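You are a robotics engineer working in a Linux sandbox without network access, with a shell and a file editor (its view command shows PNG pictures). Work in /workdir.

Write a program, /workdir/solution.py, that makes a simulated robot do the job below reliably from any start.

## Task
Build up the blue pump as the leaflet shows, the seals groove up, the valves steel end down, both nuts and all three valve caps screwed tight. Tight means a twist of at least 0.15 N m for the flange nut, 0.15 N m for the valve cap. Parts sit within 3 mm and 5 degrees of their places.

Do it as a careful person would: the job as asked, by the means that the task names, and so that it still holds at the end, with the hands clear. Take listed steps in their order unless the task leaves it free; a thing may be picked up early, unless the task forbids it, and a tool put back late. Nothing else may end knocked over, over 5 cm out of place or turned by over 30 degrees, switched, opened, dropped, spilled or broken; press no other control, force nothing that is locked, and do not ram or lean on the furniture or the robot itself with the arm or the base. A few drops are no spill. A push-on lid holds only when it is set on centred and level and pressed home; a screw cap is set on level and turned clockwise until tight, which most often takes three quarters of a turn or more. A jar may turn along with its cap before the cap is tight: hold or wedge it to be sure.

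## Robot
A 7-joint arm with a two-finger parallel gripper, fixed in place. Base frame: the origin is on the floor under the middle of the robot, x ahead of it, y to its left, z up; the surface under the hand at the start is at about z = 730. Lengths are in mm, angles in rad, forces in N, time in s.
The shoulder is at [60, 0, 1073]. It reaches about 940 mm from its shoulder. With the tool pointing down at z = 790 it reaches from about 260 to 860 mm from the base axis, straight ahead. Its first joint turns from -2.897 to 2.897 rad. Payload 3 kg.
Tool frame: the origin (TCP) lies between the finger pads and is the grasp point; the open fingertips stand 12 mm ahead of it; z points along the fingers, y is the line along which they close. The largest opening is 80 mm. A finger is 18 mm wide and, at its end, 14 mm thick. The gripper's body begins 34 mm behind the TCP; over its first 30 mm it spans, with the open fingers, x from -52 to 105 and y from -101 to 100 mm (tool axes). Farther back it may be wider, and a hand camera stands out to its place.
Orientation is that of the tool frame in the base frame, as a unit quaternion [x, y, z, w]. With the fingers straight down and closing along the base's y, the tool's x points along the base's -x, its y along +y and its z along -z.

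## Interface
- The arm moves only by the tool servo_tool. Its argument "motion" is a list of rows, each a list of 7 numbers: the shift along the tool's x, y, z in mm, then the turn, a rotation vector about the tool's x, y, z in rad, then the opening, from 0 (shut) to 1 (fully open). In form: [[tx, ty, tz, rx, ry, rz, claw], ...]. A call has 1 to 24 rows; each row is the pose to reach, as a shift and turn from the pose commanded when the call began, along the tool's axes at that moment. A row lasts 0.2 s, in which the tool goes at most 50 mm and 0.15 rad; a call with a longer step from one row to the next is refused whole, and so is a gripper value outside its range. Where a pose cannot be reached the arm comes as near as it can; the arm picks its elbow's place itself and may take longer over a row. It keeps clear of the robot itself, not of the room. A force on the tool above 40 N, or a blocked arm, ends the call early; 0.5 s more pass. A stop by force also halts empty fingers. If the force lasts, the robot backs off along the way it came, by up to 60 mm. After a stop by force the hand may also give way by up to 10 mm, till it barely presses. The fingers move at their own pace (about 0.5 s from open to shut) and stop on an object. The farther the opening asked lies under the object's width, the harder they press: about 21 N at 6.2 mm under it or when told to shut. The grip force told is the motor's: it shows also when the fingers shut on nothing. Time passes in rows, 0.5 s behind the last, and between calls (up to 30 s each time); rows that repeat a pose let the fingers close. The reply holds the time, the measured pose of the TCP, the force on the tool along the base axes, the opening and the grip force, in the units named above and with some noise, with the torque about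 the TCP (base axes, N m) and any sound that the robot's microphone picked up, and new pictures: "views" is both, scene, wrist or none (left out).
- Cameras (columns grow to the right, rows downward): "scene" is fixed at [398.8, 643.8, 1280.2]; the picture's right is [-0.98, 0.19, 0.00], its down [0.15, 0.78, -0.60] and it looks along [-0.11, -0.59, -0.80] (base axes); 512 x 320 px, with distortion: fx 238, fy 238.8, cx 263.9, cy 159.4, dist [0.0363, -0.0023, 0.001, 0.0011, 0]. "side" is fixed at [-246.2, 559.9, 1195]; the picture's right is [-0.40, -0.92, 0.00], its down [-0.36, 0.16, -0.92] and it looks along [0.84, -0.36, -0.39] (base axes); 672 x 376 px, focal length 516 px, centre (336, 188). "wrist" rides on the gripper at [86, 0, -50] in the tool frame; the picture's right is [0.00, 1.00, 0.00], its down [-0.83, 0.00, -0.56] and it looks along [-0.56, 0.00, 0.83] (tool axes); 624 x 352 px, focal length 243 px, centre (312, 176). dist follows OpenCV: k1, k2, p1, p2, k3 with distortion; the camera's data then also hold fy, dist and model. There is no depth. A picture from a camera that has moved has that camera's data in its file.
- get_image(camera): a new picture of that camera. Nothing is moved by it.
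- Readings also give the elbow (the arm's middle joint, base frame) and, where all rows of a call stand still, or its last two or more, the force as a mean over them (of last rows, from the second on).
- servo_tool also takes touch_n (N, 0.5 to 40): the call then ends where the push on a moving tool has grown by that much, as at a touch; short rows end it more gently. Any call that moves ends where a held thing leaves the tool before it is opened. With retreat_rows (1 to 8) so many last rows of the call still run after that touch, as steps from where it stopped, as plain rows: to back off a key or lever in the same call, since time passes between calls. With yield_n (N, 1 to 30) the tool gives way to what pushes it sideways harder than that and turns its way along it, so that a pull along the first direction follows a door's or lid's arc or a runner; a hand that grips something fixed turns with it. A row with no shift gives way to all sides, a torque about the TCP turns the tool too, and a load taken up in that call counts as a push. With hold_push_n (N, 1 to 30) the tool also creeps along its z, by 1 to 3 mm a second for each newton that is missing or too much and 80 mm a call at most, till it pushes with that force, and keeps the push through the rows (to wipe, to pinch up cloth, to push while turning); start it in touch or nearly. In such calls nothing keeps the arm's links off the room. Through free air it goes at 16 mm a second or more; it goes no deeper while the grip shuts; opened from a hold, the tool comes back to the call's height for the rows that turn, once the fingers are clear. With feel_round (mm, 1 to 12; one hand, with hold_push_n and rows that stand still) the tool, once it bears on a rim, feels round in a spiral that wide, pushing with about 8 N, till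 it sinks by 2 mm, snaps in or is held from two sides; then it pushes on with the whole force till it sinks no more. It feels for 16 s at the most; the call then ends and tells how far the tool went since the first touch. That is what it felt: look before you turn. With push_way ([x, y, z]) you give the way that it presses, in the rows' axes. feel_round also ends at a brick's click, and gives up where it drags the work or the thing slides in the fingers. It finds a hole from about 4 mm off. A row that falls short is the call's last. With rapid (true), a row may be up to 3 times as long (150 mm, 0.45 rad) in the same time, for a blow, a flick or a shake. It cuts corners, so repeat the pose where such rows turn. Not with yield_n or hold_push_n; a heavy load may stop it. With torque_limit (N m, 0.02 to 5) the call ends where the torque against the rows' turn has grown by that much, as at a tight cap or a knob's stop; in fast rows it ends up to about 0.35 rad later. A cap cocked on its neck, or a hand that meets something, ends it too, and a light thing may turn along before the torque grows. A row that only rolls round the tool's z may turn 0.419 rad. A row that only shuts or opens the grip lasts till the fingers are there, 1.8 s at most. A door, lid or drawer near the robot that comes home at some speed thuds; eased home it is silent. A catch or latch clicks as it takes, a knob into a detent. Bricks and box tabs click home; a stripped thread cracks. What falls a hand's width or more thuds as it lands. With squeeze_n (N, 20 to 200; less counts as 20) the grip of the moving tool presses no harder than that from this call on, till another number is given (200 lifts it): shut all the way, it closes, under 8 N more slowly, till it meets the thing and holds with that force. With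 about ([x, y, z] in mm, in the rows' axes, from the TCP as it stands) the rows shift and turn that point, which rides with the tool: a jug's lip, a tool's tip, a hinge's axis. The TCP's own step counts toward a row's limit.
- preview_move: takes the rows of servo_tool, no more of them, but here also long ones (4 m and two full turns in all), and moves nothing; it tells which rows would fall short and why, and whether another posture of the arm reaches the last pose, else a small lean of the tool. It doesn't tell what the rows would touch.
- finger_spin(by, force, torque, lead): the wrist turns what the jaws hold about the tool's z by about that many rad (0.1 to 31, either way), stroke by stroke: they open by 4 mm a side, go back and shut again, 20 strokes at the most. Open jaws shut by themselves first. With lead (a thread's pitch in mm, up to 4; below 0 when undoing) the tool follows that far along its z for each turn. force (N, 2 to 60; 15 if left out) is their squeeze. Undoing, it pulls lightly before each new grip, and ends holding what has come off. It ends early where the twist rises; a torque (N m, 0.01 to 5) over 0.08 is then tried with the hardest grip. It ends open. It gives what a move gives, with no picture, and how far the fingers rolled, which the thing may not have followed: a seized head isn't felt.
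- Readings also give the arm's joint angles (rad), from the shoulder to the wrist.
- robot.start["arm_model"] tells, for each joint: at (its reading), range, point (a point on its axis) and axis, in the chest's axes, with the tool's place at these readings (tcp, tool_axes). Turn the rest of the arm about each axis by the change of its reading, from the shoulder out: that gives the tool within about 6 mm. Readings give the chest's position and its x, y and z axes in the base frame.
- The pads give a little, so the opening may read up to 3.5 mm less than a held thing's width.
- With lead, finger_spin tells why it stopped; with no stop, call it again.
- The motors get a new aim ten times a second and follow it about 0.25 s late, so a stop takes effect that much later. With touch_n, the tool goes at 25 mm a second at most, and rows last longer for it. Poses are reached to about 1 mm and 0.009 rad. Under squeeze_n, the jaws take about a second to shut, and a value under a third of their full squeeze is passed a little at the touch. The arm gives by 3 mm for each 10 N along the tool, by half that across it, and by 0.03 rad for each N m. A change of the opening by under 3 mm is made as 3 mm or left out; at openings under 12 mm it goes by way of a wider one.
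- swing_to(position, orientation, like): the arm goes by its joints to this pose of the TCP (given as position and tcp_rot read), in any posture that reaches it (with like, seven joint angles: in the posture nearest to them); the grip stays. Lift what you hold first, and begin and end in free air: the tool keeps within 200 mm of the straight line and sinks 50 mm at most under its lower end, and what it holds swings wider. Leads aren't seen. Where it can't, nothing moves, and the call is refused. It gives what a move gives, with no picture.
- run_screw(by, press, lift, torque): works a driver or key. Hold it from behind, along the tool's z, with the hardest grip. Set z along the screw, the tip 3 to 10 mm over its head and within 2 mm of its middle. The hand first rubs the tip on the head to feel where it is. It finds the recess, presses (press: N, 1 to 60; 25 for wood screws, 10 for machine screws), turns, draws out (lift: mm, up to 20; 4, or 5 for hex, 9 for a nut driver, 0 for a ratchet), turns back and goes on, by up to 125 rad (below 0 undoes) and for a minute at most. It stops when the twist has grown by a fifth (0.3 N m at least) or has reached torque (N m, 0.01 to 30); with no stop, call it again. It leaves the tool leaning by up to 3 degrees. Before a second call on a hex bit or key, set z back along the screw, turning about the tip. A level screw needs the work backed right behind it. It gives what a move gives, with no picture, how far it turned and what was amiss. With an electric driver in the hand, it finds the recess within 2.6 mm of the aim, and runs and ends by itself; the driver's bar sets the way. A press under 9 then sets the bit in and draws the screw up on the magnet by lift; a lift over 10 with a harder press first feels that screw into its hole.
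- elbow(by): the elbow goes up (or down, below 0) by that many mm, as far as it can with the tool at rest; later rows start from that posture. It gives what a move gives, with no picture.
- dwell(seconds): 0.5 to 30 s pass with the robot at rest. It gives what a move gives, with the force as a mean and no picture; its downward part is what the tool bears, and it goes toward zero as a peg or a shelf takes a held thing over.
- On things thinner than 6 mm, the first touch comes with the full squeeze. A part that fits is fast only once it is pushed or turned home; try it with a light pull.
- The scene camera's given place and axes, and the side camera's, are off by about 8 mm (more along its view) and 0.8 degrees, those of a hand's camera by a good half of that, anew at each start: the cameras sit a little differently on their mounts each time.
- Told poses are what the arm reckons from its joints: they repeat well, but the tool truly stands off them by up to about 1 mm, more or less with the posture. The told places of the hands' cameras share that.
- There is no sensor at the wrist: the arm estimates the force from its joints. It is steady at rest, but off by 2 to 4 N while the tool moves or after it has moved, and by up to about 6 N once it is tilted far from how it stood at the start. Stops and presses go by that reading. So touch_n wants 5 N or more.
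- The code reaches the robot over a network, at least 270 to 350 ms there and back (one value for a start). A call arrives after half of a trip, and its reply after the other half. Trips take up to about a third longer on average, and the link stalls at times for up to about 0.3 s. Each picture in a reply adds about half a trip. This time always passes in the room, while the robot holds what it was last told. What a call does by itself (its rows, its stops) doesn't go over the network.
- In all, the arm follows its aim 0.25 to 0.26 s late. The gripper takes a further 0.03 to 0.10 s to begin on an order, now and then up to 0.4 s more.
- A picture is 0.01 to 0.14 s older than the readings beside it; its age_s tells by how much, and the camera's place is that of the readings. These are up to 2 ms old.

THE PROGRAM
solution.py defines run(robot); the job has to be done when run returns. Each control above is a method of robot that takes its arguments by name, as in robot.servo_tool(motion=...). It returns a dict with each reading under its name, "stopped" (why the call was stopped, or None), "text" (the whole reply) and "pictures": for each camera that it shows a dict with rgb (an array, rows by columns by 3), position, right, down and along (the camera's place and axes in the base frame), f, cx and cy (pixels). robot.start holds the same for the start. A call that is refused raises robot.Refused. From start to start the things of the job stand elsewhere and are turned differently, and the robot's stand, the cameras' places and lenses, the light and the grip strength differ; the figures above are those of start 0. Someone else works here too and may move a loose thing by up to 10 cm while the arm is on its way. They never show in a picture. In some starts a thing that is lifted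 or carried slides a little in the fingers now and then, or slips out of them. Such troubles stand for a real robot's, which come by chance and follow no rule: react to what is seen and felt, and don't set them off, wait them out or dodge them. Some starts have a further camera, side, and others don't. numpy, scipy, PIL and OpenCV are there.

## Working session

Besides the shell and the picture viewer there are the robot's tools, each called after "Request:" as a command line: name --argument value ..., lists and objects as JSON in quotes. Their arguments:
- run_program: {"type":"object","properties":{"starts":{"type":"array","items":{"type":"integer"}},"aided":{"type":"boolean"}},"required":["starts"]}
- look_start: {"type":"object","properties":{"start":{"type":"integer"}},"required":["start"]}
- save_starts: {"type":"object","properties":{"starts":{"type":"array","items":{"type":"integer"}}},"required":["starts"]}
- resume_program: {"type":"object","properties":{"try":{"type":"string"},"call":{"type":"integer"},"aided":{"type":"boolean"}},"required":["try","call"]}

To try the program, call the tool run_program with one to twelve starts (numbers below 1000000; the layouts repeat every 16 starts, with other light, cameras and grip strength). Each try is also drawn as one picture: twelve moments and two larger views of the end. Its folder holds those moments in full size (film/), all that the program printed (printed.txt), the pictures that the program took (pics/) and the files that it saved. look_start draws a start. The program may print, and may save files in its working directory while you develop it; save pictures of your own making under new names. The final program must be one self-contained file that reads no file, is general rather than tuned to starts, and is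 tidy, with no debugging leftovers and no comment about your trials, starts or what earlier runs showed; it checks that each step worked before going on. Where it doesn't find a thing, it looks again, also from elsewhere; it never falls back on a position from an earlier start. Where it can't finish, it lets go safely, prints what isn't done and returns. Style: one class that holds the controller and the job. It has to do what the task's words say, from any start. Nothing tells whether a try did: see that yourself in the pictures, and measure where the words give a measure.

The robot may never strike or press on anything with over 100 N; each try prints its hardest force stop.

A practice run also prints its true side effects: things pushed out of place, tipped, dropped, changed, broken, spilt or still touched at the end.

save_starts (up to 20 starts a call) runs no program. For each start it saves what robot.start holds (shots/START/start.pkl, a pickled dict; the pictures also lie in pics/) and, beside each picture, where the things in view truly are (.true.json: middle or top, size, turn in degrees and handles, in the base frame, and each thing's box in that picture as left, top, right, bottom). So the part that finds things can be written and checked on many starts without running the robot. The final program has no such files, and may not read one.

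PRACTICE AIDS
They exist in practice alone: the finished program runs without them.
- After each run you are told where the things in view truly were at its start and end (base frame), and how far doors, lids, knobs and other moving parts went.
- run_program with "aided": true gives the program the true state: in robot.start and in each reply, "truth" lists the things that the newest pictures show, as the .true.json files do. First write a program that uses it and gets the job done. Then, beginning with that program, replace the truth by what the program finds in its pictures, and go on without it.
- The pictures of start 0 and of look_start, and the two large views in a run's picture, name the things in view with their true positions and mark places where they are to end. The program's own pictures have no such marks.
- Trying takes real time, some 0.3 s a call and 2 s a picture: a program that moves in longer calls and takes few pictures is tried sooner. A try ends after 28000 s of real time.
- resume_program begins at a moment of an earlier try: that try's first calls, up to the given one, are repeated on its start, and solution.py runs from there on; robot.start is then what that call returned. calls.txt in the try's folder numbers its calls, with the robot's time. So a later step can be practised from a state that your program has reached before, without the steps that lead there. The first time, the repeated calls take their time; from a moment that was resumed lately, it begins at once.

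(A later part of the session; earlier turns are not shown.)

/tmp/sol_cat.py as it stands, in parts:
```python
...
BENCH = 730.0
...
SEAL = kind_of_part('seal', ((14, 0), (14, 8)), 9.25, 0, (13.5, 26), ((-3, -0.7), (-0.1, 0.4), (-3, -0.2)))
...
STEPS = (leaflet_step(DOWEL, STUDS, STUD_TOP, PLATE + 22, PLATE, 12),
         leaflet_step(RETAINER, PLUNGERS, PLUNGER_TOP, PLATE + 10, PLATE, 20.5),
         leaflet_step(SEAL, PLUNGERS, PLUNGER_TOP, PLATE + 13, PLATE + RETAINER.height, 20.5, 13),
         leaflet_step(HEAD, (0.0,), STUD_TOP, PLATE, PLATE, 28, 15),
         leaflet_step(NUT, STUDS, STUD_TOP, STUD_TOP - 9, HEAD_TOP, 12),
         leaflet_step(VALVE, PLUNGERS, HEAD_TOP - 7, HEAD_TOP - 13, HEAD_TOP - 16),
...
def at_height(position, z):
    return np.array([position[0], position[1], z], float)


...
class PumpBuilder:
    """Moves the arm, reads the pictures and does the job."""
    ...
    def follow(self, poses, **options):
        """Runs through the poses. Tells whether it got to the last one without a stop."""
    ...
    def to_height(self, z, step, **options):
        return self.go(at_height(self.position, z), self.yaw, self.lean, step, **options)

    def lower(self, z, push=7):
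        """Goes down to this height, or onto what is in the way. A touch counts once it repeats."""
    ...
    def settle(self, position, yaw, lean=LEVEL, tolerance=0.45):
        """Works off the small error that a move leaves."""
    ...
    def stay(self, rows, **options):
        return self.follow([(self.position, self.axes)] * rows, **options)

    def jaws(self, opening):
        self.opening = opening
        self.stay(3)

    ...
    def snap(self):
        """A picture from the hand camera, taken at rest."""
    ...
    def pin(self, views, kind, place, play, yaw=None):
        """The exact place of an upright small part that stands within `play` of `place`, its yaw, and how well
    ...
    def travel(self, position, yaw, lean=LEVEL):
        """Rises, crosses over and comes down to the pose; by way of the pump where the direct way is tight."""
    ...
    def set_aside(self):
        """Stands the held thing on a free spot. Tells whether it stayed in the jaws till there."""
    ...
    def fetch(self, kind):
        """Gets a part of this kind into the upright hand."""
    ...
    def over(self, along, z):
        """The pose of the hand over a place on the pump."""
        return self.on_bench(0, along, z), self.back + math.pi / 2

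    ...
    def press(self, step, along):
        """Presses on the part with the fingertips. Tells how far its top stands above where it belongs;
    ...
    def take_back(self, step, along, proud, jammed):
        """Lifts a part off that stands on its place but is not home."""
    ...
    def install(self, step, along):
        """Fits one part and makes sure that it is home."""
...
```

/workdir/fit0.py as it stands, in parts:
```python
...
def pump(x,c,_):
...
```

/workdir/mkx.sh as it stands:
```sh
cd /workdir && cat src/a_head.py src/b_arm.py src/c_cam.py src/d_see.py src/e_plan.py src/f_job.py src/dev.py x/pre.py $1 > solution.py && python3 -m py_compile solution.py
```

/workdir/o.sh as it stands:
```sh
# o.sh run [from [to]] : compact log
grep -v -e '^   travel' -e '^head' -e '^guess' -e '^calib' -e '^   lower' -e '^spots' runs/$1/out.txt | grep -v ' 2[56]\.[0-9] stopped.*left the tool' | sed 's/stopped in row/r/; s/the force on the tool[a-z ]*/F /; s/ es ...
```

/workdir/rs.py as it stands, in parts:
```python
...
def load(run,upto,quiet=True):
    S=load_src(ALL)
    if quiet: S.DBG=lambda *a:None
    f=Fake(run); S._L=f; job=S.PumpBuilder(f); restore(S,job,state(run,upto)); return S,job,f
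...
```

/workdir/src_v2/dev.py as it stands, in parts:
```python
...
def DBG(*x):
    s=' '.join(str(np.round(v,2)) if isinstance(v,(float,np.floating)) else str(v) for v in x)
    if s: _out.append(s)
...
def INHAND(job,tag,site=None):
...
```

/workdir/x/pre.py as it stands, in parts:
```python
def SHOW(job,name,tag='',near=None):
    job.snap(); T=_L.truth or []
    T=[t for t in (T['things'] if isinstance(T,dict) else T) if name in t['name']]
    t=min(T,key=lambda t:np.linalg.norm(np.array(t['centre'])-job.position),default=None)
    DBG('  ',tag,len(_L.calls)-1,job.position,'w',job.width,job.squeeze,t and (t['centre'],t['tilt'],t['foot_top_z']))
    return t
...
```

Request:
run_program --starts '[28,29,2,7,14]' --aided true

```text
start 28: the program ran to its end; ended at 205 s after 148 calls; force stops 0; side effects: none; picture: runs/042_start28/film.png
truly, at the start (base frame, mm): alloy pump head middle [360.0, 151.0, 755.0], turned -65.0 degrees; hollow dowel middle [294.0, 522.0, 736.0], turned 141.0 degrees; hollow dowel middle [215.0, 401.0, 736.0], turned -180.0 degrees; seal retainer middle [329.0, 342.0, 735.0], turned 34.0 degrees; cup seal middle [282.0, 312.0, 734.0], turned -100.0 degrees; cage valve middle [486.0, 72.0, 742.0], turned -56.0 degrees; seal retainer middle [268.0, 422.0, 735.0], turned 169.0 degrees; cup seal middle [366.0, 551.0, 734.0], turned 82.0 degrees; cage valve middle [529.0, 142.0, 742.0], turned -6.0 degrees; seal retainer middle [423.0, 233.0, 735.0], turned 141.0 degrees; cup seal middle [513.0, 381.0, 734.0], turned 53.0 degrees; cage valve middle [662.0, 300.0, 742.0], turned -29.0 degrees; flange nut middle [589.0, 372.0, 737.0], turned 178.0 degrees; flange nut middle [763.0, 170.0, 737.0], turned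 101.0 degrees; valve cap middle [609.0, -4.0, 739.0], turned -133.0 degrees; valve cap middle [591.0, 55.0, 739.0], turned -32.0 degrees
truly, at the end (base frame, mm): alloy pump head middle [360.0, 151.0, 755.0], turned -65.0 degrees; hollow dowel middle [294.0, 522.0, 736.0], turned 141.0 degrees; hollow dowel middle [215.0, 401.0, 736.0], turned -180.0 degrees; seal retainer middle [329.0, 342.0, 735.0], turned 34.0 degrees; cup seal middle [471.0, 301.0, 821.0], turned -35.0 degrees; cage valve middle [486.0, 72.0, 742.0], turned -56.0 degrees; seal retainer middle [268.0, 422.0, 735.0], turned 169.0 degrees; cup seal middle [505.0, 266.0, 821.0], turned 113.0 degrees; cage valve middle [529.0, 142.0, 742.0], turned -6.0 degrees; seal retainer middle [423.0, 233.0, 735.0], turned 141.0 degrees; cup seal middle [435.0, 336.0, 798.0], turned -20.0 degrees; cage valve middle [662.0, 300.0, 742.0], turned -29.0 degrees; flange nut middle [589.0, 372.0, 737.0], turned 178.0 degrees; flange nut middle [763.0, 170.0, 737.0], turned 101.0 degrees; valve cap middle [609.0, -4.0, 739.0], turned -133.0 degrees; valve cap middle [591.0, 55.0, 739.0], turned -32.0 degrees

start 29: the program ran to its end; ended at 195 s after 149 calls; force stops 0; side effects: none; picture: runs/042_start29/film.png
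truly, at the start (base frame, mm): alloy pump head middle [326.0, 271.0, 755.0], turned -42.0 degrees; hollow dowel middle [544.0, 312.0, 736.0], turned 15.0 degrees; hollow dowel middle [318.0, 363.0, 736.0], turned -180.0 degrees; seal retainer middle [157.0, 407.0, 735.0], turned -63.0 degrees; cup seal middle [54.0, 439.0, 734.0], turned -47.0 degrees; cage valve middle [502.0, 150.0, 742.0], turned -15.0 degrees; seal retainer middle [319.0, 675.0, 735.0], turned 178.0 degrees; cup seal middle [288.0, 623.0, 734.0], turned 138.0 degrees; cage valve middle [490.0, 223.0, 742.0], turned -20.0 degrees; seal retainer middle [258.0, 471.0, 735.0], turned 151.0 degrees; cup seal middle [412.0, 578.0, 734.0], turned 106.0 degrees; cage valve middle [551.0, 233.0, 742.0], turned -4.0 degrees; flange nut middle [538.0, 99.0, 737.0], turned 40.0 degrees; flange nut middle [598.0, 369.0, 737.0], turned -28.0 degrees; valve cap middle [347.0, 149.0, 739.0], turned -122.0 degrees; valve cap middle [587.0, 199.0, 739.0], turned 43.0 degrees
truly, at the end (base frame, mm): alloy pump head middle [326.0, 271.0, 755.0], turned -42.0 degrees; hollow dowel middle [544.0, 312.0, 736.0], turned 15.0 degrees; hollow dowel middle [318.0, 363.0, 736.0], turned -180.0 degrees; seal retainer middle [157.0, 407.0, 735.0], turned -63.0 degrees; cup seal middle [435.0, 336.0, 798.0], turned -46.0 degrees; cage valve middle [502.0, 150.0, 742.0], turned -15.0 degrees; seal retainer middle [319.0, 675.0, 735.0], turned 178.0 degrees; cup seal middle [399.0, 369.0, 821.0], turned 170.0 degrees; cage valve middle [490.0, 223.0, 742.0], turned -20.0 degrees; seal retainer middle [258.0, 471.0, 735.0], turned 151.0 degrees; cup seal middle [357.0, 395.0, 808.0], turned 150.0 degrees; cage valve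 middle [551.0, 233.0, 742.0], turned -4.0 degrees; flange nut middle [538.0, 99.0, 737.0], turned 40.0 degrees; flange nut middle [598.0, 369.0, 737.0], turned -28.0 degrees; valve cap middle [347.0, 149.0, 739.0], turned -122.0 degrees; valve cap middle [587.0, 199.0, 739.0], turned 43.0 degrees

start 2: the program ran to its end; ended at 209 s after 159 calls; force stops 0; side effects: none; picture: runs/042_start2/film.png
truly, at the start (base frame, mm): alloy pump head middle [336.0, -422.0, 755.0], turned 62.0 degrees; hollow dowel middle [620.0, -505.0, 736.0], turned 34.0 degrees; hollow dowel middle [441.0, -273.0, 736.0], turned -43.0 degrees; seal retainer middle [444.0, -600.0, 735.0], turned -122.0 degrees; cup seal middle [475.0, -147.0, 734.0], turned 62.0 degrees; cage valve middle [239.0, -390.0, 742.0], turned -163.0 degrees; seal retainer middle [723.0, -527.0, 735.0], turned -122.0 degrees; cup seal middle [559.0, -478.0, 734.0], turned 42.0 degrees; cage valve middle [233.0, -631.0, 742.0], turned -140.0 degrees; seal retainer middle [496.0, -523.0, 735.0], turned 70.0 degrees; cup seal middle [582.0, -412.0, 734.0], turned -46.0 degrees; cage valve middle [326.0, -689.0, 742.0], turned -80.0 degrees; flange nut middle [517.0, -592.0, 737.0], turned -62.0 degrees; flange nut middle [142.0, -692.0, 737.0], turned 78.0 degrees; valve cap middle [305.0, -328.0, 739.0], turned 5.0 degrees; valve cap middle [235.0, -717.0, 739.0], turned 170.0 degrees
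truly, at the end (base frame, mm): alloy pump head middle [336.0, -422.0, 755.0], turned 62.0 degrees; hollow dowel middle [620.0, -505.0, 736.0], turned 34.0 degrees; hollow dowel middle [441.0, -273.0, 736.0], turned -43.0 degrees; seal retainer middle [444.0, -600.0, 735.0], turned -122.0 degrees; cup seal middle [371.0, -540.0, 820.0], turned 81.0 degrees; cage valve middle [239.0, -390.0, 742.0], turned -163.0 degrees; seal retainer middle [723.0, -527.0, 735.0], turned -122.0 degrees; cup seal middle [447.0, -466.0, 819.0], turned 131.0 degrees; cage valve middle [233.0, -631.0, 742.0], turned -140.0 degrees; seal retainer middle [496.0, -523.0, 735.0], turned 70.0 degrees; cup seal middle [406.0, -505.0, 821.0], turned -52.0 degrees; cage valve middle [326.0, -689.0, 742.0], turned -80.0 degrees; flange nut middle [517.0, -592.0, 737.0], turned -62.0 degrees; flange nut middle [142.0, -692.0, 737.0], turned 78.0 degrees; valve cap middle [305.0, -328.0, 739.0], turned 5.0 degrees; valve cap middle [235.0, -717.0, 739.0], turned 170.0 degrees

start 7: the program ran to its end; ended at 201 s after 144 calls; force stops 0; side effects: none; picture: runs/042_start7/film.png
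truly, at the start (base frame, mm): alloy pump head middle [366.0, -81.0, 755.0], turned -101.0 degrees; hollow dowel middle [657.0, -182.0, 736.0], turned -29.0 degrees; hollow dowel middle [479.0, 179.0, 736.0], turned 80.0 degrees; seal retainer middle [368.0, 172.0, 735.0], turned -3.0 degrees; cup seal middle [429.0, 161.0, 734.0], turned -139.0 degrees; cage valve middle [339.0, -262.0, 742.0], turned 15.0 degrees; seal retainer middle [312.0, 165.0, 735.0], turned 145.0 degrees; cup seal middle [594.0, -133.0, 734.0], turned -108.0 degrees; cage valve middle [490.0, -262.0, 742.0], turned 50.0 degrees; seal retainer middle [505.0, 103.0, 735.0], turned 130.0 degrees; cup seal middle [597.0, 229.0, 734.0], turned 106.0 degrees; cage valve middle [579.0, -84.0, 742.0], turned 38.0 degrees; flange nut middle [539.0, -340.0, 737.0], turned 16.0 degrees; flange nut middle [651.0, -126.0, 737.0], turned -61.0 degrees; valve cap middle [284.0, -113.0, 739.0], turned -77.0 degrees; valve cap middle [391.0, -308.0, 739.0], turned -57.0 degrees
truly, at the end (base frame, mm): alloy pump head middle [366.0, -81.0, 755.0], turned -101.0 degrees; hollow dowel middle [657.0, -182.0, 736.0], turned -29.0 degrees; hollow dowel middle [479.0, 179.0, 736.0], turned 80.0 degrees; seal retainer middle [368.0, 172.0, 735.0], turned -3.0 degrees; cup seal middle [495.0, -69.0, 821.0], turned -78.0 degrees; cage valve middle [339.0, -262.0, 742.0], turned 15.0 degrees; seal retainer middle [312.0, 165.0, 735.0], turned 145.0 degrees; cup seal middle [495.0, -20.0, 798.0], turned -174.0 degrees; cage valve middle [490.0, -262.0, 742.0], turned 50.0 degrees; seal retainer middle [505.0, 103.0, 735.0], turned 130.0 degrees; cup seal middle [495.0, -120.0, 798.0], turned 121.0 degrees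; cage valve middle [579.0, -84.0, 742.0], turned 38.0 degrees; flange nut middle [539.0, -340.0, 737.0], turned 16.0 degrees; flange nut middle [651.0, -126.0, 737.0], turned -61.0 degrees; valve cap middle [284.0, -113.0, 739.0], turned -77.0 degrees; valve cap middle [391.0, -308.0, 739.0], turned -57.0 degrees

start 14: the program ran to its end; ended at 188 s after 151 calls; force stops 0; side effects: none; picture: runs/042_start14/film.png
truly, at the start (base frame, mm): alloy pump head middle [445.0, 205.0, 755.0], turned -45.0 degrees; hollow dowel middle [603.0, 374.0, 736.0], turned 62.0 degrees; hollow dowel middle [334.0, 477.0, 736.0], turned -135.0 degrees; seal retainer middle [361.0, 381.0, 735.0], turned -48.0 degrees; cup seal middle [248.0, 301.0, 734.0], turned 125.0 degrees; cage valve middle [638.0, 18.0, 742.0], turned -45.0 degrees; seal retainer middle [348.0, 216.0, 735.0], turned -31.0 degrees; cup seal middle [476.0, 459.0, 734.0], turned 159.0 degrees; cage valve middle [702.0, 145.0, 742.0], turned 29.0 degrees; seal retainer middle [224.0, 388.0, 735.0], turned -3.0 degrees; cup seal middle [651.0, 345.0, 734.0], turned -39.0 degrees; cage valve middle [677.0, 217.0, 742.0], turned -44.0 degrees; flange nut middle [776.0, 186.0, 737.0], turned -93.0 degrees; flange nut middle [869.0, 238.0, 737.0], turned 32.0 degrees; valve cap middle [425.0, 118.0, 739.0], turned 58.0 degrees; valve cap middle [643.0, 189.0, 739.0], turned 108.0 degrees
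truly, at the end (base frame, mm): alloy pump head middle [445.0, 205.0, 755.0], turned -45.0 degrees; hollow dowel middle [603.0, 374.0, 736.0], turned 62.0 degrees; hollow dowel middle [334.0, 477.0, 736.0], turned -135.0 degrees; seal retainer middle [361.0, 381.0, 735.0], turned -48.0 degrees; cup seal middle [576.0, 265.0, 821.0], turned 154.0 degrees; cage valve middle [638.0, 18.0, 742.0], turned -45.0 degrees; seal retainer middle [348.0, 216.0, 735.0], turned -31.0 degrees; cup seal middle [542.0, 301.0, 821.0], turned 163.0 degrees; cage valve middle [702.0, 145.0, 742.0], turned 29.0 degrees; seal retainer middle [224.0, 388.0, 735.0], turned -3.0 degrees; cup seal middle [507.0, 335.0, 821.0], turned -110.0 degrees; flange nut middle [776.0, 186.0, 737.0], turned -93.0 degrees; flange nut middle [869.0, 238.0, 737.0], turned 32.0 degrees; valve cap middle [425.0, 118.0, 739.0], turned 58.0 degrees; valve cap middle [643.0, 189.0, 739.0], turned 108.0 degrees; valve cap middle [669.0, 393.0, 739.0], turned -139.0 degrees
```

```bash
cd /workdir; for r in 28 29 2 7 14; do echo == $r; sh o.sh 042_start$r | grep -v -e '^things' -e '^ down' | head -50; done
```

```text
== 28
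pick 59 seal [365.71 550.25] yaw 1.83 [0. 0. 0.] 12
 refind seal [ 0.67 -0.11] str 0.7 share 0.56 true [366, 551, 734] yaw 82.0 tilt 0 z [730, 738]
 before [-1.99 -0.09 0.58 0.5 ]
 jaws 27.4 27.4 0.7
 jaws 27.4 27.4 1.3
 jaws 27.4 27.4 1.0
 after [-2.8 -0.04 0.63 0.64]
 shut [ 0.02 -0.24 0.5 ] 27.4 1.0 
 inhand shut #78 w 27.4 f 1.0 tool [-2.19 -0.13 9.99] tilt 0 yaw 82.0
 inhand hover #83 w 27.4 f 0.4 tool [-1.53 -0.33 9.9 ] tilt 1 yaw 112.0 refit [-0.17 -0.16] -0.22 0.48 seen -1.49
 off [ 0.12 0.02 -0.1 ]
 off [ 0.19 -0.19 -0.3 ]
 !! tilted 89 ('cup seal', 505, 266, 821, 18)
 released 89 [505.8 264.9 850.4] w 39.3 0.1 ([505, 266, 821], 18, [813, 829])
pick 90 seal [283.22 311.2 ] yaw 1.22 [0. 0. 0.] 12
 refind seal [-0.42 0.3 ] str 0.72 share 0.81 true [282, 312, 734] yaw -100.0 tilt 0 z [730, 738]
 before [-0.83 0.11 0.69 0.76]
 jaws 27.0 25.5 2.0
 jaws 27.0 25.5 2.1
 jaws 27.0 25.5 1.6
 after [-0.8 -0.93 0.77 0.59]
 shut [-0.3 0.11 -0.7 ] 25.5 1.6 
 inhand shut #106 w 25.5 f 1.6 tool [-0.51 -0.35 8.8 ] tilt 1 yaw -101.0
 inhand hover #111 w 25.5 f 2.3 tool [0.44 0.14 8.3 ] tilt 0 yaw -36.0 refit [0.01 0.05] -0.12 0.45 seen -0.74
 off [-0.02 -0.04 -0.6 ]
 off [-0.09 0.03 -0.6 ]
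 !! tilted 117 ('cup seal', 471, 301, 821, 16)
 released 117 [470.1 300.4 848.6] w 38.4 0.0 ([471, 301, 821], 16, [813, 829])
pick 118 seal [513.28 380.28] yaw 3.75 [0. 0. 0.] 8.5
 refind seal [0.26 0.41] str 0.66 share 0.74 true [513, 381, 734] yaw 53.0 tilt 0 z [730, 738]
 before [-0.1 0.25 0.59 0.59]
 jaws 26.6 26.9 1.2
 jaws 26.6 26.9 0.7
 jaws 26.6 26.9 0.6
 after [0.07 0.02 0.57 0.55]
 shut [-0.24 0.31 0. ] 26.9 0.6 
 inhand shut #134 w 26.9 f 0.6 tool [-0.19 -0.16 9.5 ] tilt 0 yaw 53.0
 inhand hover #139 w 26.9 f 0.9 tool [-0.7 0.02 9.4 ] tilt 0 yaw -27.0 refit [0.12 0.09] 0.07 0.56 seen -0.63
 off [-0.08 0.11 -0.2 ]
 off [ 0.06 0.11 -0.2 ]
 released 148 [434.1 334.9 849.2] w 38.9 0.0 ([435, 336, 798], 0, [794, 802])
wall 196.64 cpu 6.21
== 29
pick 59 seal [ 55.16 438.72] yaw 2.36 [0. 0. 0.] 12
 refind seal [-0.63 -0.15] str 0.82 share 0.81 true [54, 439, 734] yaw -47.0 tilt 0 z [730, 738]
 before [-0.11 0.34 0.79 0.82]
 jaws 27.4 27.3 0.7
 jaws 27.4 27.3 1.2
 jaws 27.4 27.3 0.3
 after [-1.01 -0.01 0.74 0.67]
 shut [ 0.16 -0.16 0.2 ] 27.3 0.3 
 inhand shut #72 w 27.3 f 0.3 tool [-0.96 0.07 9.7 ] tilt 0 yaw -48.0
 inhand hover #77 w 27.3 f 0.8 tool [-1.43 -0.23 9.2 ] tilt 1 yaw -48.0 refit [-0.05 -0.25] 0.02 0.68 seen -0.66
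 off [-0.03 0.03 -0.6 ]
 off [-0.03 0.03 -0.5 ]
 released 86 [435.5 334.9 849.5] w 39.2 0.1 ([435, 336, 798], 0, [794, 802])
pick 87 seal [289.87 622.43] yaw 1.75 [0. 0. 0.] 12
 refind seal [ 0.13 -0.27] str 0.81 share 0.96 true [288, 623, 734] yaw 138.0 tilt 0 z [730, 738]
 before [-0.5 0.48 0.75 0.81]
 jaws 27.0 25.4 2.3
 jaws 27.0 25.4 2.3
 jaws 27.0 25.4 1.9
 after [-1.92 0.07 0.71 0.6 ]
 shut [ 0.1 -0.16 0. ] 25.4 1.9 
 inhand shut #104 w 25.4 f 1.9 tool [-1.17 0.89 8.5 ] tilt 2 yaw 138.0
 inhand hover #109 w 25.4 f 2.1 tool [-2. 0.37 9.4 ] tilt 2 yaw 173.0 refit [-0.05 0.04] 0.02 0.60 seen -1.23
 off [ 0.33 0.07 -0. ]
 off [ 0.4 0. -0.1]
 !! tilted 119 ('cup seal', 399, 369, 821, 28)
 released 119 [400.6 370.3 849.4] w 39.4 0.0 ([399, 369, 821], 28, [810, 832])
pick 120 seal [413.84 577.43] yaw 1.13 [0. 0. 0.] 12
 refind seal [0.01 0.15] str 0.79 share 0.94 true [412, 578, 734] yaw 106.0 tilt 0 z [730, 738]
 before [ 0.47 -0.35 0.73 0.69]
 jaws 26.6 26.7 1.1
 jaws 26.6 26.7 0.4
 jaws 26.6 26.7 0.7
 after [-2.09 -1.51 0.68 0.43]
 shut [-0.34 -0.18 0. ] 26.7 0.7 
 inhand shut #134 w 26.7 f 0.7 tool [-0.33 0.67 8.5 ] tilt 2 yaw 106.0
 inhand hover #139 w 26.7 f 1.2 tool [-0.75 0.55 8.2 ] tilt 2 yaw 176.0 refit [-0.14 -0.05] 0.02 0.68 seen -2.19
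 off [ 0.26 0.39 -0.1 ]
 off [ 0.19 0.32 -0.2 ]
 !! tilted 149 ('cup seal', 357, 395, 808, 90)
 released 149 [365.1 405.2 849.2] w 38.6 0.1 ([357, 395, 808], 90, [788, 828])
wall 199.91 cpu 5.99
== 2
pick 59 seal [ 475.62 -147.69] yaw 0.44 [0. 0. 0.] 12
 refind seal [-0.51 0.45] str 0.82 share 0.81 true [475, -147, 734] yaw 62.0 tilt 0 z [730, 738]
 before [-0.71 0.09 0.74 0.75]
 jaws 27.4 27.4 0.8
 jaws 27.4 27.4 0.9
 jaws 27.4 27.4 0.8
 after [-0.5 1.05 0.69 0.62]
 shut [-0.11 -0.05 -0.5 ] 27.4 0.8 
 inhand shut #75 w 27.4 f 0.8 tool [-0.13 0.27 9. ] tilt 0 yaw 62.0
 inhand hover #80 w 27.4 f 0.6 tool [-1.43 0.14 9.3 ] tilt 1 yaw 82.0 refit [-0.02 -0.5 ] -0.00 0.69 seen -0.18
 off [-0.07 0.16 -0.1 ]
 off [ 0.07 0.16 -0.1 ]
 !! tilted 89 ('cup seal', 371, -540, 820, 14)
 released 89 [ 370.1 -540.2 848.5] w 39.2 0.0 ([371, -540, 820], 14, [812, 829])
pick 90 seal [ 581.36 -411.14] yaw 0.87 [0. 0. 0.] 12
 refind seal [ 0.51 -0.31] str 0.83 share 0.75 true [582, -412, 734] yaw -46.0 tilt 0 z [730, 738]
 before [-0.7 0.08 0.79 0.74]
 jaws 27.0 27.0 0.9
 jaws 27.0 27.4 1.2
 jaws 27.0 27.4 1.8
 after [-1.03 0.07 0.74 0.62]
 shut [-0.38 -0.25 0.5 ] 27.4 1.8 
 inhand shut #111 w 27.4 f 1.8 tool [-0.87 0.08 10. ] tilt 0 yaw -47.0
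 inhand hover #116 w 27.0 f 0.8 tool [-0.21 0.28 10.4 ] tilt 0 yaw -52.0 refit [ 0.09 -0.14] -0.08 0.59 seen -0.88
 off [0.02 0.9 0.5 ]
 off [0.02 0.91 0.3 ]
 !! tilted 126 ('cup seal', 406, -505, 821, 16)
 released 126 [ 406.3 -505. 850.9] w 39.2 0.0 ([406, -505, 821], 16, [813, 829])
pick 127 seal [ 558.25 -477.52] yaw 5.41 [0. 0. 0.] 10
 refind seal [ 0.16 -0.48] str 0.78 share 0.93 true [559, -478, 734] yaw 42.0 tilt 0 z [730, 738]
 before [-0.87 0.72 0.71 0.76]
 jaws 26.6 25.5 2.4
 jaws 26.6 25.5 2.1
 jaws 26.6 25.5 1.9
 after [-1.04 0.01 0.74 0.6 ]
 shut [-0.31 -0.2 0.4 ] 25.5 1.9 
 inhand shut #144 w 25.5 f 1.9 tool [-0.44 0.83 9.9 ] tilt 1 yaw 42.0
 inhand hover #149 w 25.5 f 2.2 tool [-0.94 -0.74 8.9 ] tilt 1 yaw 137.0 refit [0.16 0.05] 0.04 0.67 seen -2.08
 off [-0.2 -0.19 -0.7 ]
 off [-0.13 -0.12 -0.7 ]
 !! tilted 159 ('cup seal', 447, -466, 819, 57)
 released 159 [ 440.9 -469.5 849.6] w 39.2 0.0 ([447, -466, 819], 57, [805, 833])
wall 205.64 cpu 5.8
== 7
pick 59 seal [597.6 229.19] yaw 1.4 [0. 0. 0.] 12
 refind seal [ 0.3 -0.59] str 0.76 share 0.81 true [597, 229, 734] yaw 106.0 tilt 0 z [730, 738]
 before [-0.55 0.27 0.67 0.62]
 jaws 27.4 27.1 0.5
 jaws 27.4 27.1 0.2
 jaws 27.4 27.1 0.5
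 after [-1.7 -0.05 0.64 0.59]
 shut [-0.5 0. 0. ] 27.1 0.5 
 inhand shut #73 w 27.1 f 0.5 tool [0.66 0.32 8.5 ] tilt 1 yaw 106.0
 inhand hover #78 w 27.1 f 0.4 tool [-0.52 0.78 8.6 ] tilt 0 yaw 116.0 refit [0.01 0.14] -0.02 0.67 seen -1.57
 off [-0.49 0.02 -0. ]
 off [-0.39 0.02 0.1 ]
 released 88 [ 495.3 -120.1 849.9] w 39.1 0.1 ([495, -120, 798], 0, [794, 802])
pick 89 seal [429.28 160.82] yaw 0.52 [0. 0. 0.] 12
 refind seal [-0. 0.14] str 0.74 share 0.75 true [429, 161, 734] yaw -139.0 tilt 0 z [730, 738]
 before [-0.34 -0.18 0.7 0.74]
 jaws 27.0 27.4 0.3
 jaws 27.0 27.4 0.9
 jaws 27.0 27.4 0.9
 after [-1.89 -0.11 0.69 0.63]
 shut [-0.27 0.04 0.2 ] 27.4 0.9 
 inhand shut #106 w 27.4 f 0.9 tool [0.84 0.45 8.7 ] tilt 1 yaw -140.0
 inhand hover #111 w 27.4 f 0.7 tool [-1.13 1.1 8.5 ] tilt 1 yaw -80.0 refit [0.04 0.16] -0.03 0.68 seen -3.64
 off [ 0.11 -0.12 -0.8 ]
 off [-0.09 -0.33 -0.9 ]
 !! tilted 117 ('cup seal', 495, -69, 821, 14)
 released 117 [494.9 -70. 849.3] w 39.4 0.0 ([495, -69, 821], 14, [812, 829])
pick 118 seal [ 594.29 -133.05] yaw 2.62 [0. 0. 0.] 11.5
 refind seal [ 0.88 -0.71] str 0.68 share 0.49 true [594, -133, 734] yaw -108.0 tilt 0 z [730, 738]
 before [-1.4 -0.28 0.7 0.59]
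 jaws 26.6 26.4 0.8
 jaws 26.6 26.4 1.1
 jaws 26.6 26.4 1.3
 after [-2.82 -0.53 0.61 0.5 ]
 shut [-0.17 -0.04 0.1 ] 26.4 1.3 
 inhand shut #132 w 26.4 f 1.3 tool [-1.26 -0.16 8.6 ] tilt 2 yaw -109.0
 inhand hover #137 w 26.4 f 0.9 tool [0.15 0.21 7. ] tilt 2 yaw -169.0 refit [0. 0.17] 0.12 0.71 seen -3.53
 off [-0.19 0.03 -0.5 ]
 off [-0.09 0.13 -0.5 ]
 released 144 [495.4 -20.4 849.5] w 38.4 0.1 ([495, -20, 798], 0, [794, 802])
wall 197.05 cpu 6.06
== 14
pick 59 seal [249.44 299.92] yaw 1.83 [0. 0. 0.] 12
 refind seal [-1.27 0.34] str 0.82 share 0.85 true [248, 301, 734] yaw 125.0 tilt 0 z [730, 738]
 before [-0.36 0.27 0.71 0.84]
 jaws 27.4 27.3 0.7
 jaws 27.4 27.2 0.5
 jaws 27.4 27.2 0.2
 after [-3.08 0.01 0.6 0.72]
 shut [ 0.53 0.04 -0.2 ] 27.2 0.2 
 inhand shut #73 w 27.2 f 0.2 tool [-0.83 0.5 8.3 ] tilt 2 yaw 125.0
 inhand hover #78 w 27.2 f 0.5 tool [-0.93 0.65 8.2 ] tilt 2 yaw 156.0 refit [-0.02 -0.14] -0.12 0.71 seen -1.4
 off [-0.21 0.02 -0.3 ]
 off [-0.07 0.16 -0.3 ]
 !! tilted 87 ('cup seal', 576, 265, 821, 15)
 released 87 [577. 264.3 849.4] w 39.2 0.1 ([576, 265, 821], 15, [812, 830])
pick 88 seal [477.14 458.53] yaw 2.27 [0. 0. 0.] 11.5
 refind seal [-0.04 -0.01] str 0.79 share 0.82 true [476, 459, 734] yaw 159.0 tilt 0 z [730, 738]
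 before [0.51 0.29 0.71 0.81]
 jaws 27.0 25.7 2.3
 jaws 27.0 25.6 2.2
 jaws 27.0 25.6 2.2
 after [-0.52 -0.16 0.69 0.72]
 shut [-0.2 -0.12 0.4 ] 25.6 2.2 
 inhand shut #103 w 25.6 f 2.2 tool [-0.99 0.31 9.9 ] tilt 0 yaw 159.0
 inhand hover #108 w 25.6 f 2.4 tool [-1.13 0.44 10.5 ] tilt 0 yaw 164.0 refit [ 0.2 -0.06] 0.03 0.64 seen 0.49
 off [ 0.44 0.01 -1.1 ]
 off [ 0.37 -0.19 -0.5 ]
 !! tilted 118 ('cup seal', 542, 301, 821, 17)
 released 118 [542.3 300.1 850.2] w 38.6 0.1 ([542, 301, 821], 17, [811, 831])
pick 119 seal [651.94 344.19] yaw 3.58 [0. 0. 0.] 11.5
 refind seal [-0.18 0.16] str 0.74 share 0.84 true [651, 345, 734] yaw -39.0 tilt 0 z [730, 738]
 before [-0.89 0.23 0.69 0.63]
 jaws 26.6 27.0 0.9
 jaws 26.6 27.0 1.0
 jaws 26.6 27.0 0.6
 after [-3.06 0.95 0.63 0.71]
 shut [-0.15 0.36 -0.2 ] 27.0 0.6 
 inhand shut #137 w 27.0 f 0.6 tool [-0.41 -0.49 7.3 ] tilt 2 yaw -40.0
 inhand hover #142 w 27.0 f 1.3 tool [-0.22 0.54 7.6 ] tilt 2 yaw -110.0 refit [-0.07 0.1 ] 0.02 0.60 seen -1.87
 off [ 0.23 0.01 -0.2 ]
 off [ 0.09 -0.13 -0.2 ]
 !! tilted 151 ('cup seal', 507, 335, 821, 22)
 released 151 [506.8 335.2 848.6] w 39.0 0.1 ([507, 335, 821], 22, [812, 830])
wall 191.39 cpu 6.04
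```

```bash
cd /workdir && cat > t28.py <<'E'
import pickle,sys,numpy as np
from scipy.spatial.transform import Rotation as R
np.set_printoptions(precision=2,suppress=True,linewidth=200)
C=pickle.load(open(f'runs/{sys.argv[1]}/log.pkl','rb'))
a,b=int(sys.argv[2]),int(sys.argv[3])
p=np.array(C[0][2]['position'],float); A=R.from_quat(C[0][2]['tcp_rot'])
for i,(n,kw,r) in enumerate(C[1:],1):
    if n!='servo_tool': continue
    m=np.array(kw['motion'][-1]); d=A.apply(m[:3]); p=p+d; A=A*R.from_rotvec(m[3:6])
    if a<=i<=b: print(i,len(kw['motion']),'move',d,'e',np.array(r['position'])-p,'rot',(R.from_quat(r['tcp_rot'])*A.inv()).as_rotvec()*1000,r['wrist_force'],(r.get('stopped') or '')[:200])
    if r.get('stopped') or i==a-1: p=np.array(r['position'],float); A=R.from_quat(r['tcp_rot'])
E
python3 t28.py 042_start2 100 159; python3 -c "
import pickle
C=pickle.load(open('/workdir/runs/026_start28/log.pkl','rb')); print(C[354][2]['text']); print(C[372][2]['text'])"
```

```text
100 6 move [ -0.52  -0.05 -16.3 ] e [ 0.12 -0.45  0.  ] rot [-1.81 -0.84  2.76] [-1.5, -1.2, 0.4] 
101 1 move [-0.08  0.32  0.  ] e [ 0.11 -0.77 -0.1 ] rot [-0.43 -2.4  -3.4 ] [-1.2, -1.2, 0.3] 
102 1 move [-0.02  0.32  0.07] e [-0.28  0.21 -0.07] rot [-0.8  -6.33 -7.13] [-1.4, -1.3, 0.0] 
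103 1 move [ 0.27 -0.59 -0.  ] e [-0.75  0.01 -0.07] rot [-3.2   4.91 -2.76] [-1.2, -1.2, -0.3] 
104 1 move [ 0.4  -0.03  0.  ] e [-0.75 -0.26  0.53] rot [-5.24 -1.57 -0.84] [-1.1, -0.8, -0.6] 
106 2 move [0. 0. 0.] e [-0.95 -0.26  0.33] rot [-4.28  1.09 -0.83] [-1.2, -0.7, -0.5] 
107 2 move [0. 0. 0.] e [-0.95 -0.26  0.43] rot [-4.28  1.09 -0.83] [-1.1, -0.7, -0.5] 
108 2 move [0. 0. 0.] e [-0.95 -0.26  0.43] rot [-4.28  1.09 -0.83] [-1.1, -0.8, -0.5] 
112 3 move [-0.02 -0.06 15.  ] e [-0.93 -0.2  -0.17] rot [-1.62  0.13 -0.83] [-0.8, -0.8, -0.8] 
113 5 move [ -0.02  -0.24 146.6 ] e [-0.32  1.04 -0.37] rot [-4.28  1.09 -0.83] [-0.1, -0.5, 0.1] 
114 5 move [-175.97  -94.68   -0.4 ] e [-0.84  0.72  0.83] rot [-0.91 -1.85  1.36] [-2.0, -0.3, -0.2] 
115 2 move [  0.37   0.51 -44.6 ] e [-0.71  0.61  0.23] rot [-5.04  2.94  1.71] [-2.0, -0.5, 1.2] 
118 5 move [  0.06   0.11 -21.6 ] e [-0.67  0.3   0.13] rot [-4.28  1.09  0.94] [-1.6, 1.0, 0.7] 
119 1 move [-0.11  0.19 -1.33] e [-0.66  0.21  0.56] rot [-6.64  3.14  0.65] [-1.6, 0.7, 0.9] 
120 1 move [-0.03  0.12 -0.7 ] e [-0.43  0.28  0.05] rot [-3.78  3.02  0.36] [-2.0, 0.3, 1.2] 
121 1 move [-0.18 -0.02  0.14] e [-0.25  0.31 -0.08] rot [-2.48  3.56  0.07] [-2.0, 0.3, 1.2] 
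122 1 move [-0.18 -0.02  0.14] e [0.03 0.23 0.88] rot [-1.19  4.09 -0.22] [-1.4, 0.0, 1.1] 
123 1 move [-0.24  0.05 -0.63] e [-0.73  0.88  0.11] rot [ 0.11  4.62 -0.5 ] [-1.2, -0.4, 0.5] 
124 3 move [0. 0. 0.] e [-0.73  0.88  0.31] rot [-1.3  -2.45 -0.51] [-1.0, -0.6, 0.3] 
125 3 move [ 0.03 -0.02 13.5 ] e [0.14 0.5  1.21] rot [-1.3  -2.45 -0.51] [-1.7, -0.8, -0.6] 
127 2 move [ 0.13 -0.07 54.1 ] e [ 0.31  0.77 -0.19] rot [-2.83  1.25 -2.36] [-0.8, 0.0, 0.7] 
128 13 move [151.58  27.64   1.67] e [-0.07 -0.37  0.54] rot [-1.98  3.07 -5.12] [-1.6, 0.6, -0.3] 
129 5 move [   0.79    1.01 -112.5 ] e [-0.56 -0.07  0.54] rot [-3.66 -0.56 -3.42] [-1.7, -0.3, 0.7] 
131 1 move [ 0.22 -0.7  -0.  ] e [-0.98 -0.17  0.24] rot [-4.84 -3.1  -2.24] [-1.1, 0.2, 1.0] 
132 1 move [ 0.36 -0.14  0.21] e [ 0.07 -0.63  0.63] rot [-2.65  1.61 -1.03] [-0.6, -0.8, 1.2] 
133 1 move [-0.63  0.28 -0.21] e [-0.31  0.09  0.34] rot [-1.47  4.15  0.16] [-1.0, -0.3, 0.7] 
134 1 move [ 0.07 -0.42  0.14] e [-0.48  0.51  0.2 ] rot [-3.67 -0.57  1.35] [-1.2, -0.2, 0.8] 
135 1 move [ 0.14 -0.42  0.14] e [-0.42 -0.07  0.36] rot [-4.85 -3.11  2.54] [-1.2, 0.4, 0.8] 
136 3 move [ -0.1    0.16 -33.6 ] e [-0.62  0.37  0.36] rot [-4.85 -3.11  2.54] [-1.9, -0.2, -0.4] 
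137 6 move [  0.25  -0.12 -16.5 ] e [-0.77  0.09  0.96] rot [-4.01 -1.28 -2.88] [-0.4, -0.6, -0.7] 
139 2 move [0. 0. 0.] e [-0.87  0.09  0.76] rot [-4.01 -1.28 -2.88] [-0.6, -0.6, -0.7] 
140 2 move [0. 0. 0.] e [-0.87  0.09  0.76] rot [-4.01 -1.28 -2.88] [-0.6, -0.5, -0.8] 
141 2 move [0. 0. 0.] e [-0.87  0.09  0.76] rot [-4.01 -1.28 -2.88] [-0.5, -0.5, -0.8] 
145 3 move [ 0.02 -0.06 15.  ] e [-0.39  0.26 -0.04] rot [-4.01 -1.28 -2.88] [-1.0, -0.5, 0.0] 
146 5 move [  0.19  -0.59 146.9 ] e [0.12 0.64 0.07] rot [-4.86 -3.09 -2.88] [-1.8, -0.3, 0.7] 
147 13 move [-117.8     7.96    0.3 ] e [0.21 0.99 0.06] rot [-7.15  2.44  1.17] [0.0, 0.1, 0.1] 
148 2 move [  0.04   0.32 -44.5 ] e [-0.62  0.47  0.06] rot [-0.08  1.02  3.37] [-1.1, 0.2, 0.4] 
151 5 move [  0.02   0.   -22.2 ] e [-0.25  0.37  0.06] rot [-2.69  2.11  3.37] [-1.2, 0.5, 0.9] 
152 1 move [ 0.23  0.21 -1.4 ] e [-0.48  0.06  0.26] rot [ 0.44  1.89 -4.01] [-1.2, 0.3, 0.6] 
153 1 move [ 0.23  0.28 -0.56] e [-0.11  0.48  0.22] rot [-3.52  3.07  0.2 ] [-0.8, 0.2, -0.6] 
154 1 move [-0.19 -0.21 -0.14] e [ 0.08  0.49 -0.14] rot [-5.35  3.83  1.73] [-1.0, 0.5, -0.5] 
155 1 move [-0.19 -0.07  0.21] e [ 0.27  0.56 -0.35] rot [-7.18  4.58  3.27] [-1.0, 0.5, -0.5] 
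156 1 move [-0.19 -0.07  0.21] e [0.47 0.53 0.44] rot [-1.92  3.95 -4.11] [-0.6, 0.8, -0.4] 
157 3 move [0. 0. 0.] e [0.37 0.53 0.44] rot [-1.92  3.95 -4.11] [-0.6, 0.7, -0.4] 
158 3 move [-0.05 -0.02 12.5 ] e [-0.39  1.06  0.14] rot [-1.92  3.95 -4.11] [-1.4, 1.0, -0.6] 
time_s: 539.1
position: [367.3, 550.8, 743.6]
tcp_rot: [0.793, -0.609, 0.0, 0.0]
wrist_force: [1.0, -1.6, 1.2]
mean force: [0.85, -1.49, 1.23]
moment: [0.19, 0.2, 0.2]
gripper_width: 21.2
grasp_force: 12.3
joint angles: [1.206, 0.778, -0.141, 1.845, 0.197, 0.531, -0.897]
elbow: [171.0, 258.0, 1241.1]
joints allow a turn about the tool's z of: [3.491, -3.491]
chest position: [-0.1, 0.1, 1073.1]
chest axes: [[1.0, 0.0, 0.0], [0.0, 1.0, 0.0], [0.0, 0.0, 1.0]]
stopped in row 4: the held thing left the tool; the commanded pose is now the measured one
time_s: 567.1
position: [507.2, 265.3, 839.3]
tcp_rot: [0.925, -0.38, -0.001, 0.0]
wrist_force: [0.5, -1.1, 3.7]
moment: [-0.06, 0.2, -0.07]
gripper_width: 20.4
grasp_force: 0.2
joint angles: [0.805, 0.335, -0.253, 2.327, 0.18, 0.497, -1.953]
elbow: [198.9, 115.0, 1345.0]
joints allow a turn about the tool's z of: [4.538, -2.443]
chest position: [-0.2, 0.1, 1073.1]
chest axes: [[1.0, 0.0, 0.0001], [0.0, 1.0, 0.0], [-0.0001, 0.0, 1.0]]
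stopped in row 9: the force on the tool changed by as much as was asked; the commanded pose now lies on the row's line, as far along as the tool got
```

```bash
cd /workdir && cat > solution.py <<'E'
import numpy as np
def run(robot):
    def sv(m,**k):
        r=robot.servo_tool(motion=m,views='none',**k); print(len(m),m[-1][:3],k,r['position'],r['tcp_rot'],r['time_s'],(r.get('stopped') or '')[:100]); return r
    sv([[0,0,-20,0,0,0,0.4]])
    for n in (1,1,1,2,2,3):
        sv([[0,0,0,0,0,0,0.4]]*n,hold_push_n=4)
        sv([[0,0,-15,0,0,0,0.4]])
    for n in range(6):
        sv([[0,0,3,0,0,0,0.4]])
    for n in range(4):
        sv([[0,0,0.02,0,0,0,0.4]])
E
```

```text
(no output)
```

Request:
run_program --starts '[0]' --aided true

```text
start 0: the program ran to its end; ended at 24 s after 23 calls; force stops 0; side effects: none; picture: runs/043_start0/film.png
truly, at the start (base frame, mm): alloy pump head middle [457.0, 164.0, 755.0], turned -46.0 degrees; hollow dowel middle [700.0, 425.0, 736.0], turned 68.0 degrees; hollow dowel middle [496.0, 572.0, 736.0], turned 25.0 degrees; seal retainer middle [376.0, 527.0, 735.0], turned 139.0 degrees; cup seal middle [410.0, 332.0, 734.0], turned 84.0 degrees; cage valve middle [583.0, 69.0, 742.0], turned 85.0 degrees; seal retainer middle [649.0, 455.0, 735.0], turned -154.0 degrees; cup seal middle [449.0, 431.0, 734.0], turned -127.0 degrees; cage valve middle [576.0, 180.0, 742.0], turned -40.0 degrees; seal retainer middle [467.0, 278.0, 735.0], turned -30.0 degrees; cup seal middle [534.0, 522.0, 734.0], turned -101.0 degrees; cage valve middle [717.0, 342.0, 742.0], turned 15.0 degrees; flange nut middle [750.0, 303.0, 737.0], turned 44.0 degrees; flange nut middle [771.0, 248.0, 737.0],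 turned -51.0 degrees; valve cap middle [613.0, 14.0, 739.0], turned 90.0 degrees; valve cap middle [689.0, 112.0, 739.0], turned -22.0 degrees
truly, at the end (base frame, mm): alloy pump head middle [457.0, 164.0, 755.0], turned -46.0 degrees; hollow dowel middle [700.0, 425.0, 736.0], turned 68.0 degrees; hollow dowel middle [496.0, 572.0, 736.0], turned 25.0 degrees; seal retainer middle [376.0, 527.0, 735.0], turned 139.0 degrees; cup seal middle [410.0, 332.0, 734.0], turned 84.0 degrees; cage valve middle [583.0, 69.0, 742.0], turned 85.0 degrees; seal retainer middle [649.0, 455.0, 735.0], turned -154.0 degrees; cup seal middle [449.0, 431.0, 734.0], turned -127.0 degrees; cage valve middle [576.0, 180.0, 742.0], turned -40.0 degrees; seal retainer middle [467.0, 278.0, 735.0], turned -30.0 degrees; cup seal middle [534.0, 522.0, 734.0], turned -101.0 degrees; cage valve middle [717.0, 342.0, 742.0], turned 15.0 degrees; flange nut middle [750.0, 303.0, 737.0], turned 44.0 degrees; flange nut middle [771.0, 248.0, 737.0], turned -51.0 degrees; valve cap middle [613.0, 14.0, 739.0], turned 90.0 degrees; valve cap middle [689.0, 112.0, 739.0], turned -22.0 degrees
1 [0, 0, -20] {} [301.4, 404.3, 1057.3] [-0.001, 1.0, -0.001, -0.001] 0.9 
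1 [0, 0, 0] {'hold_push_n': 4} [301.4, 404.7, 1055.2] [-0.001, 1.0, -0.001, -0.001] 1.9 
1 [0, 0, -15] {} [301.5, 404.5, 1070.1] [-0.001, 1.0, -0.001, -0.001] 2.9 
1 [0, 0, 0] {'hold_push_n': 4} [301.6, 404.8, 1067.7] [-0.001, 1.0, -0.001, -0.001] 3.9 
1 [0, 0, -15] {} [301.5, 404.7, 1082.5] [-0.001, 1.0, -0.001, 0.0] 4.9 
1 [0, 0, 0] {'hold_push_n': 4} [301.6, 404.4, 1080.8] [-0.001, 1.0, -0.001, -0.001] 5.9 
1 [0, 0, -15] {} [301.3, 404.6, 1094.9] [-0.001, 1.0, -0.002, -0.001] 6.9 
2 [0, 0, 0] {'hold_push_n': 4} [301.1, 404.5, 1091.4] [-0.001, 1.0, -0.001, -0.001] 8.1 
1 [0, 0, -15] {} [301.2, 404.5, 1105.7] [-0.001, 1.0, -0.001, -0.001] 9.1 
2 [0, 0, 0] {'hold_push_n': 4} [301.1, 404.6, 1102.2] [-0.001, 1.0, -0.001, -0.001] 10.2 
1 [0, 0, -15] {} [301.0, 404.5, 1117.2] [-0.001, 1.0, -0.001, 0.0] 11.2 
3 [0, 0, 0] {'hold_push_n': 4} [300.6, 404.4, 1111.0] [-0.001, 1.0, -0.001, -0.001] 12.6 
1 [0, 0, -15] {} [300.7, 404.5, 1126.5] [-0.001, 1.0, -0.001, 0.0] 13.6 
1 [0, 0, 3] {} [300.6, 404.6, 1123.2] [-0.001, 1.0, -0.001, -0.001] 14.6 
1 [0, 0, 3] {} [300.8, 404.4, 1120.0] [-0.001, 1.0, -0.001, -0.001] 15.6 
1 [0, 0, 3] {} [300.8, 404.5, 1117.0] [-0.001, 1.0, -0.001, -0.001] 16.6 
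1 [0, 0, 3] {} [300.7, 404.5, 1114.2] [-0.001, 1.0, -0.001, -0.001] 17.6 
1 [0, 0, 3] {} [300.8, 404.4, 1111.3] [-0.001, 1.0, -0.001, -0.001] 18.6 
1 [0, 0, 3] {} [300.9, 404.5, 1108.3] [-0.001, 1.0, -0.002, -0.001] 19.6 
1 [0, 0, 0.02] {} [300.9, 404.5, 1108.6] [-0.001, 1.0, -0.001, -0.001] 20.5 
1 [0, 0, 0.02] {} [300.9, 404.5, 1108.5] [-0.001, 1.0, -0.001, -0.001] 21.5 
1 [0, 0, 0.02] {} [300.9, 404.5, 1108.5] [-0.001, 1.0, -0.001, -0.001] 22.5 
1 [0, 0, 0.02] {} [300.9, 404.5, 1108.5] [-0.001, 1.0, -0.001, -0.001] 23.5
```

```bash
cd /workdir && cat runs/043_start0/printed.txt
```

```text
1 [0, 0, -20] {} [301.4, 404.3, 1057.3] [-0.001, 1.0, -0.001, -0.001] 0.9 
1 [0, 0, 0] {'hold_push_n': 4} [301.4, 404.7, 1055.2] [-0.001, 1.0, -0.001, -0.001] 1.9 
1 [0, 0, -15] {} [301.5, 404.5, 1070.1] [-0.001, 1.0, -0.001, -0.001] 2.9 
1 [0, 0, 0] {'hold_push_n': 4} [301.6, 404.8, 1067.7] [-0.001, 1.0, -0.001, -0.001] 3.9 
1 [0, 0, -15] {} [301.5, 404.7, 1082.5] [-0.001, 1.0, -0.001, 0.0] 4.9 
1 [0, 0, 0] {'hold_push_n': 4} [301.6, 404.4, 1080.8] [-0.001, 1.0, -0.001, -0.001] 5.9 
1 [0, 0, -15] {} [301.3, 404.6, 1094.9] [-0.001, 1.0, -0.002, -0.001] 6.9 
2 [0, 0, 0] {'hold_push_n': 4} [301.1, 404.5, 1091.4] [-0.001, 1.0, -0.001, -0.001] 8.1 
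1 [0, 0, -15] {} [301.2, 404.5, 1105.7] [-0.001, 1.0, -0.001, -0.001] 9.1 
2 [0, 0, 0] {'hold_push_n': 4} [301.1, 404.6, 1102.2] [-0.001, 1.0, -0.001, -0.001] 10.2 
1 [0, 0, -15] {} [301.0, 404.5, 1117.2] [-0.001, 1.0, -0.001, 0.0] 11.2 
3 [0, 0, 0] {'hold_push_n': 4} [300.6, 404.4, 1111.0] [-0.001, 1.0, -0.001, -0.001] 12.6 
1 [0, 0, -15] {} [300.7, 404.5, 1126.5] [-0.001, 1.0, -0.001, 0.0] 13.6 
1 [0, 0, 3] {} [300.6, 404.6, 1123.2] [-0.001, 1.0, -0.001, -0.001] 14.6 
1 [0, 0, 3] {} [300.8, 404.4, 1120.0] [-0.001, 1.0, -0.001, -0.001] 15.6 
1 [0, 0, 3] {} [300.8, 404.5, 1117.0] [-0.001, 1.0, -0.001, -0.001] 16.6 
1 [0, 0, 3] {} [300.7, 404.5, 1114.2] [-0.001, 1.0, -0.001, -0.001] 17.6 
1 [0, 0, 3] {} [300.8, 404.4, 1111.3] [-0.001, 1.0, -0.001, -0.001] 18.6 
1 [0, 0, 3] {} [300.9, 404.5, 1108.3] [-0.001, 1.0, -0.002, -0.001] 19.6 
1 [0, 0, 0.02] {} [300.9, 404.5, 1108.6] [-0.001, 1.0, -0.001, -0.001] 20.5 
1 [0, 0, 0.02] {} [300.9, 404.5, 1108.5] [-0.001, 1.0, -0.001, -0.001] 21.5 
1 [0, 0, 0.02] {} [300.9, 404.5, 1108.5] [-0.001, 1.0, -0.001, -0.001] 22.5 
1 [0, 0, 0.02] {} [300.9, 404.5, 1108.5] [-0.001, 1.0, -0.001, -0.001] 23.5 
```

```bash
cd /workdir && cat > x/seal3.py <<'E'
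def DEV(job):
    step=STEPS[2]; along=50.0
    job.install(STEPS[1],along)
    flip=1 if int(job.pump[0])%2 else -1
    def shut_on(kind):
        if job.position[2]>780: return PumpBuilder.shut_on(job,kind)
        p,_,s,sh=job.pin([job.snap()],SEAL,at_height(job.position,BENCH),5); job.last=(p-job.position)@job.axes
        job.opening=27; job.stay(4)
        return True
    job.shut_on=shut_on; job.holds=lambda kind: True
    for d,dy in ((0,0),(1.5,0),(-1.5,0),(2.2,0),(-2.2,0),(0,1.2)):
        d*=flip
        job.fetch(SEAL)
        h=job.held.height
        job.travel(*job.over(along, step.rim+h+25))
        DBG('TRIAL',d,dy,'before',job.last[0],INHAND(job,'hover'))
        site,yaw=job.over(along,step.rim+h+1.5)
        job.to_height(site[2]+2,5)
        job.settle(site+(d-job.last[0])*job.axes[:,0]+dy*job.axes[:,1],yaw,tolerance=0.35)
        p0,ax=job.position,job.axes
        a=np.arange(1,41)*2*math.pi/8
        r=np.minimum(1,np.minimum(a/3,(a[-1]-a)/3))
        job.follow([(p0+ax@[1.6*r[k]*math.sin(a[k]),0.8*r[k]*math.cos(a[k]),0.17*(k+1)],ax) for k in range(40)])
        t=SHOW(job,'cup seal','wiggled '+job.stopped[:60])
        job.settle(*job.over(along,job.position[2]))
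        job.lower(step.release+h)
        job.jaws(39); job.held=None
        job.to_height(step.rim+h+14,6)
        t=SHOW(job,'cup seal','released')
        if t['foot_top_z'][1]>813.5:
            job.press(step,along)
            t=SHOW(job,'cup seal','pressed')
        if t['foot_top_z'][1]>835 or math.dist(t['centre'][:2],job.position[:2])>4: return
        job.take_back(step,along,t['foot_top_z'][1]-812 if t['tilt']<5 else 14,False)
        job.set_aside()
E
sh mkx.sh x/seal3.py
```

```text
(no output)
```

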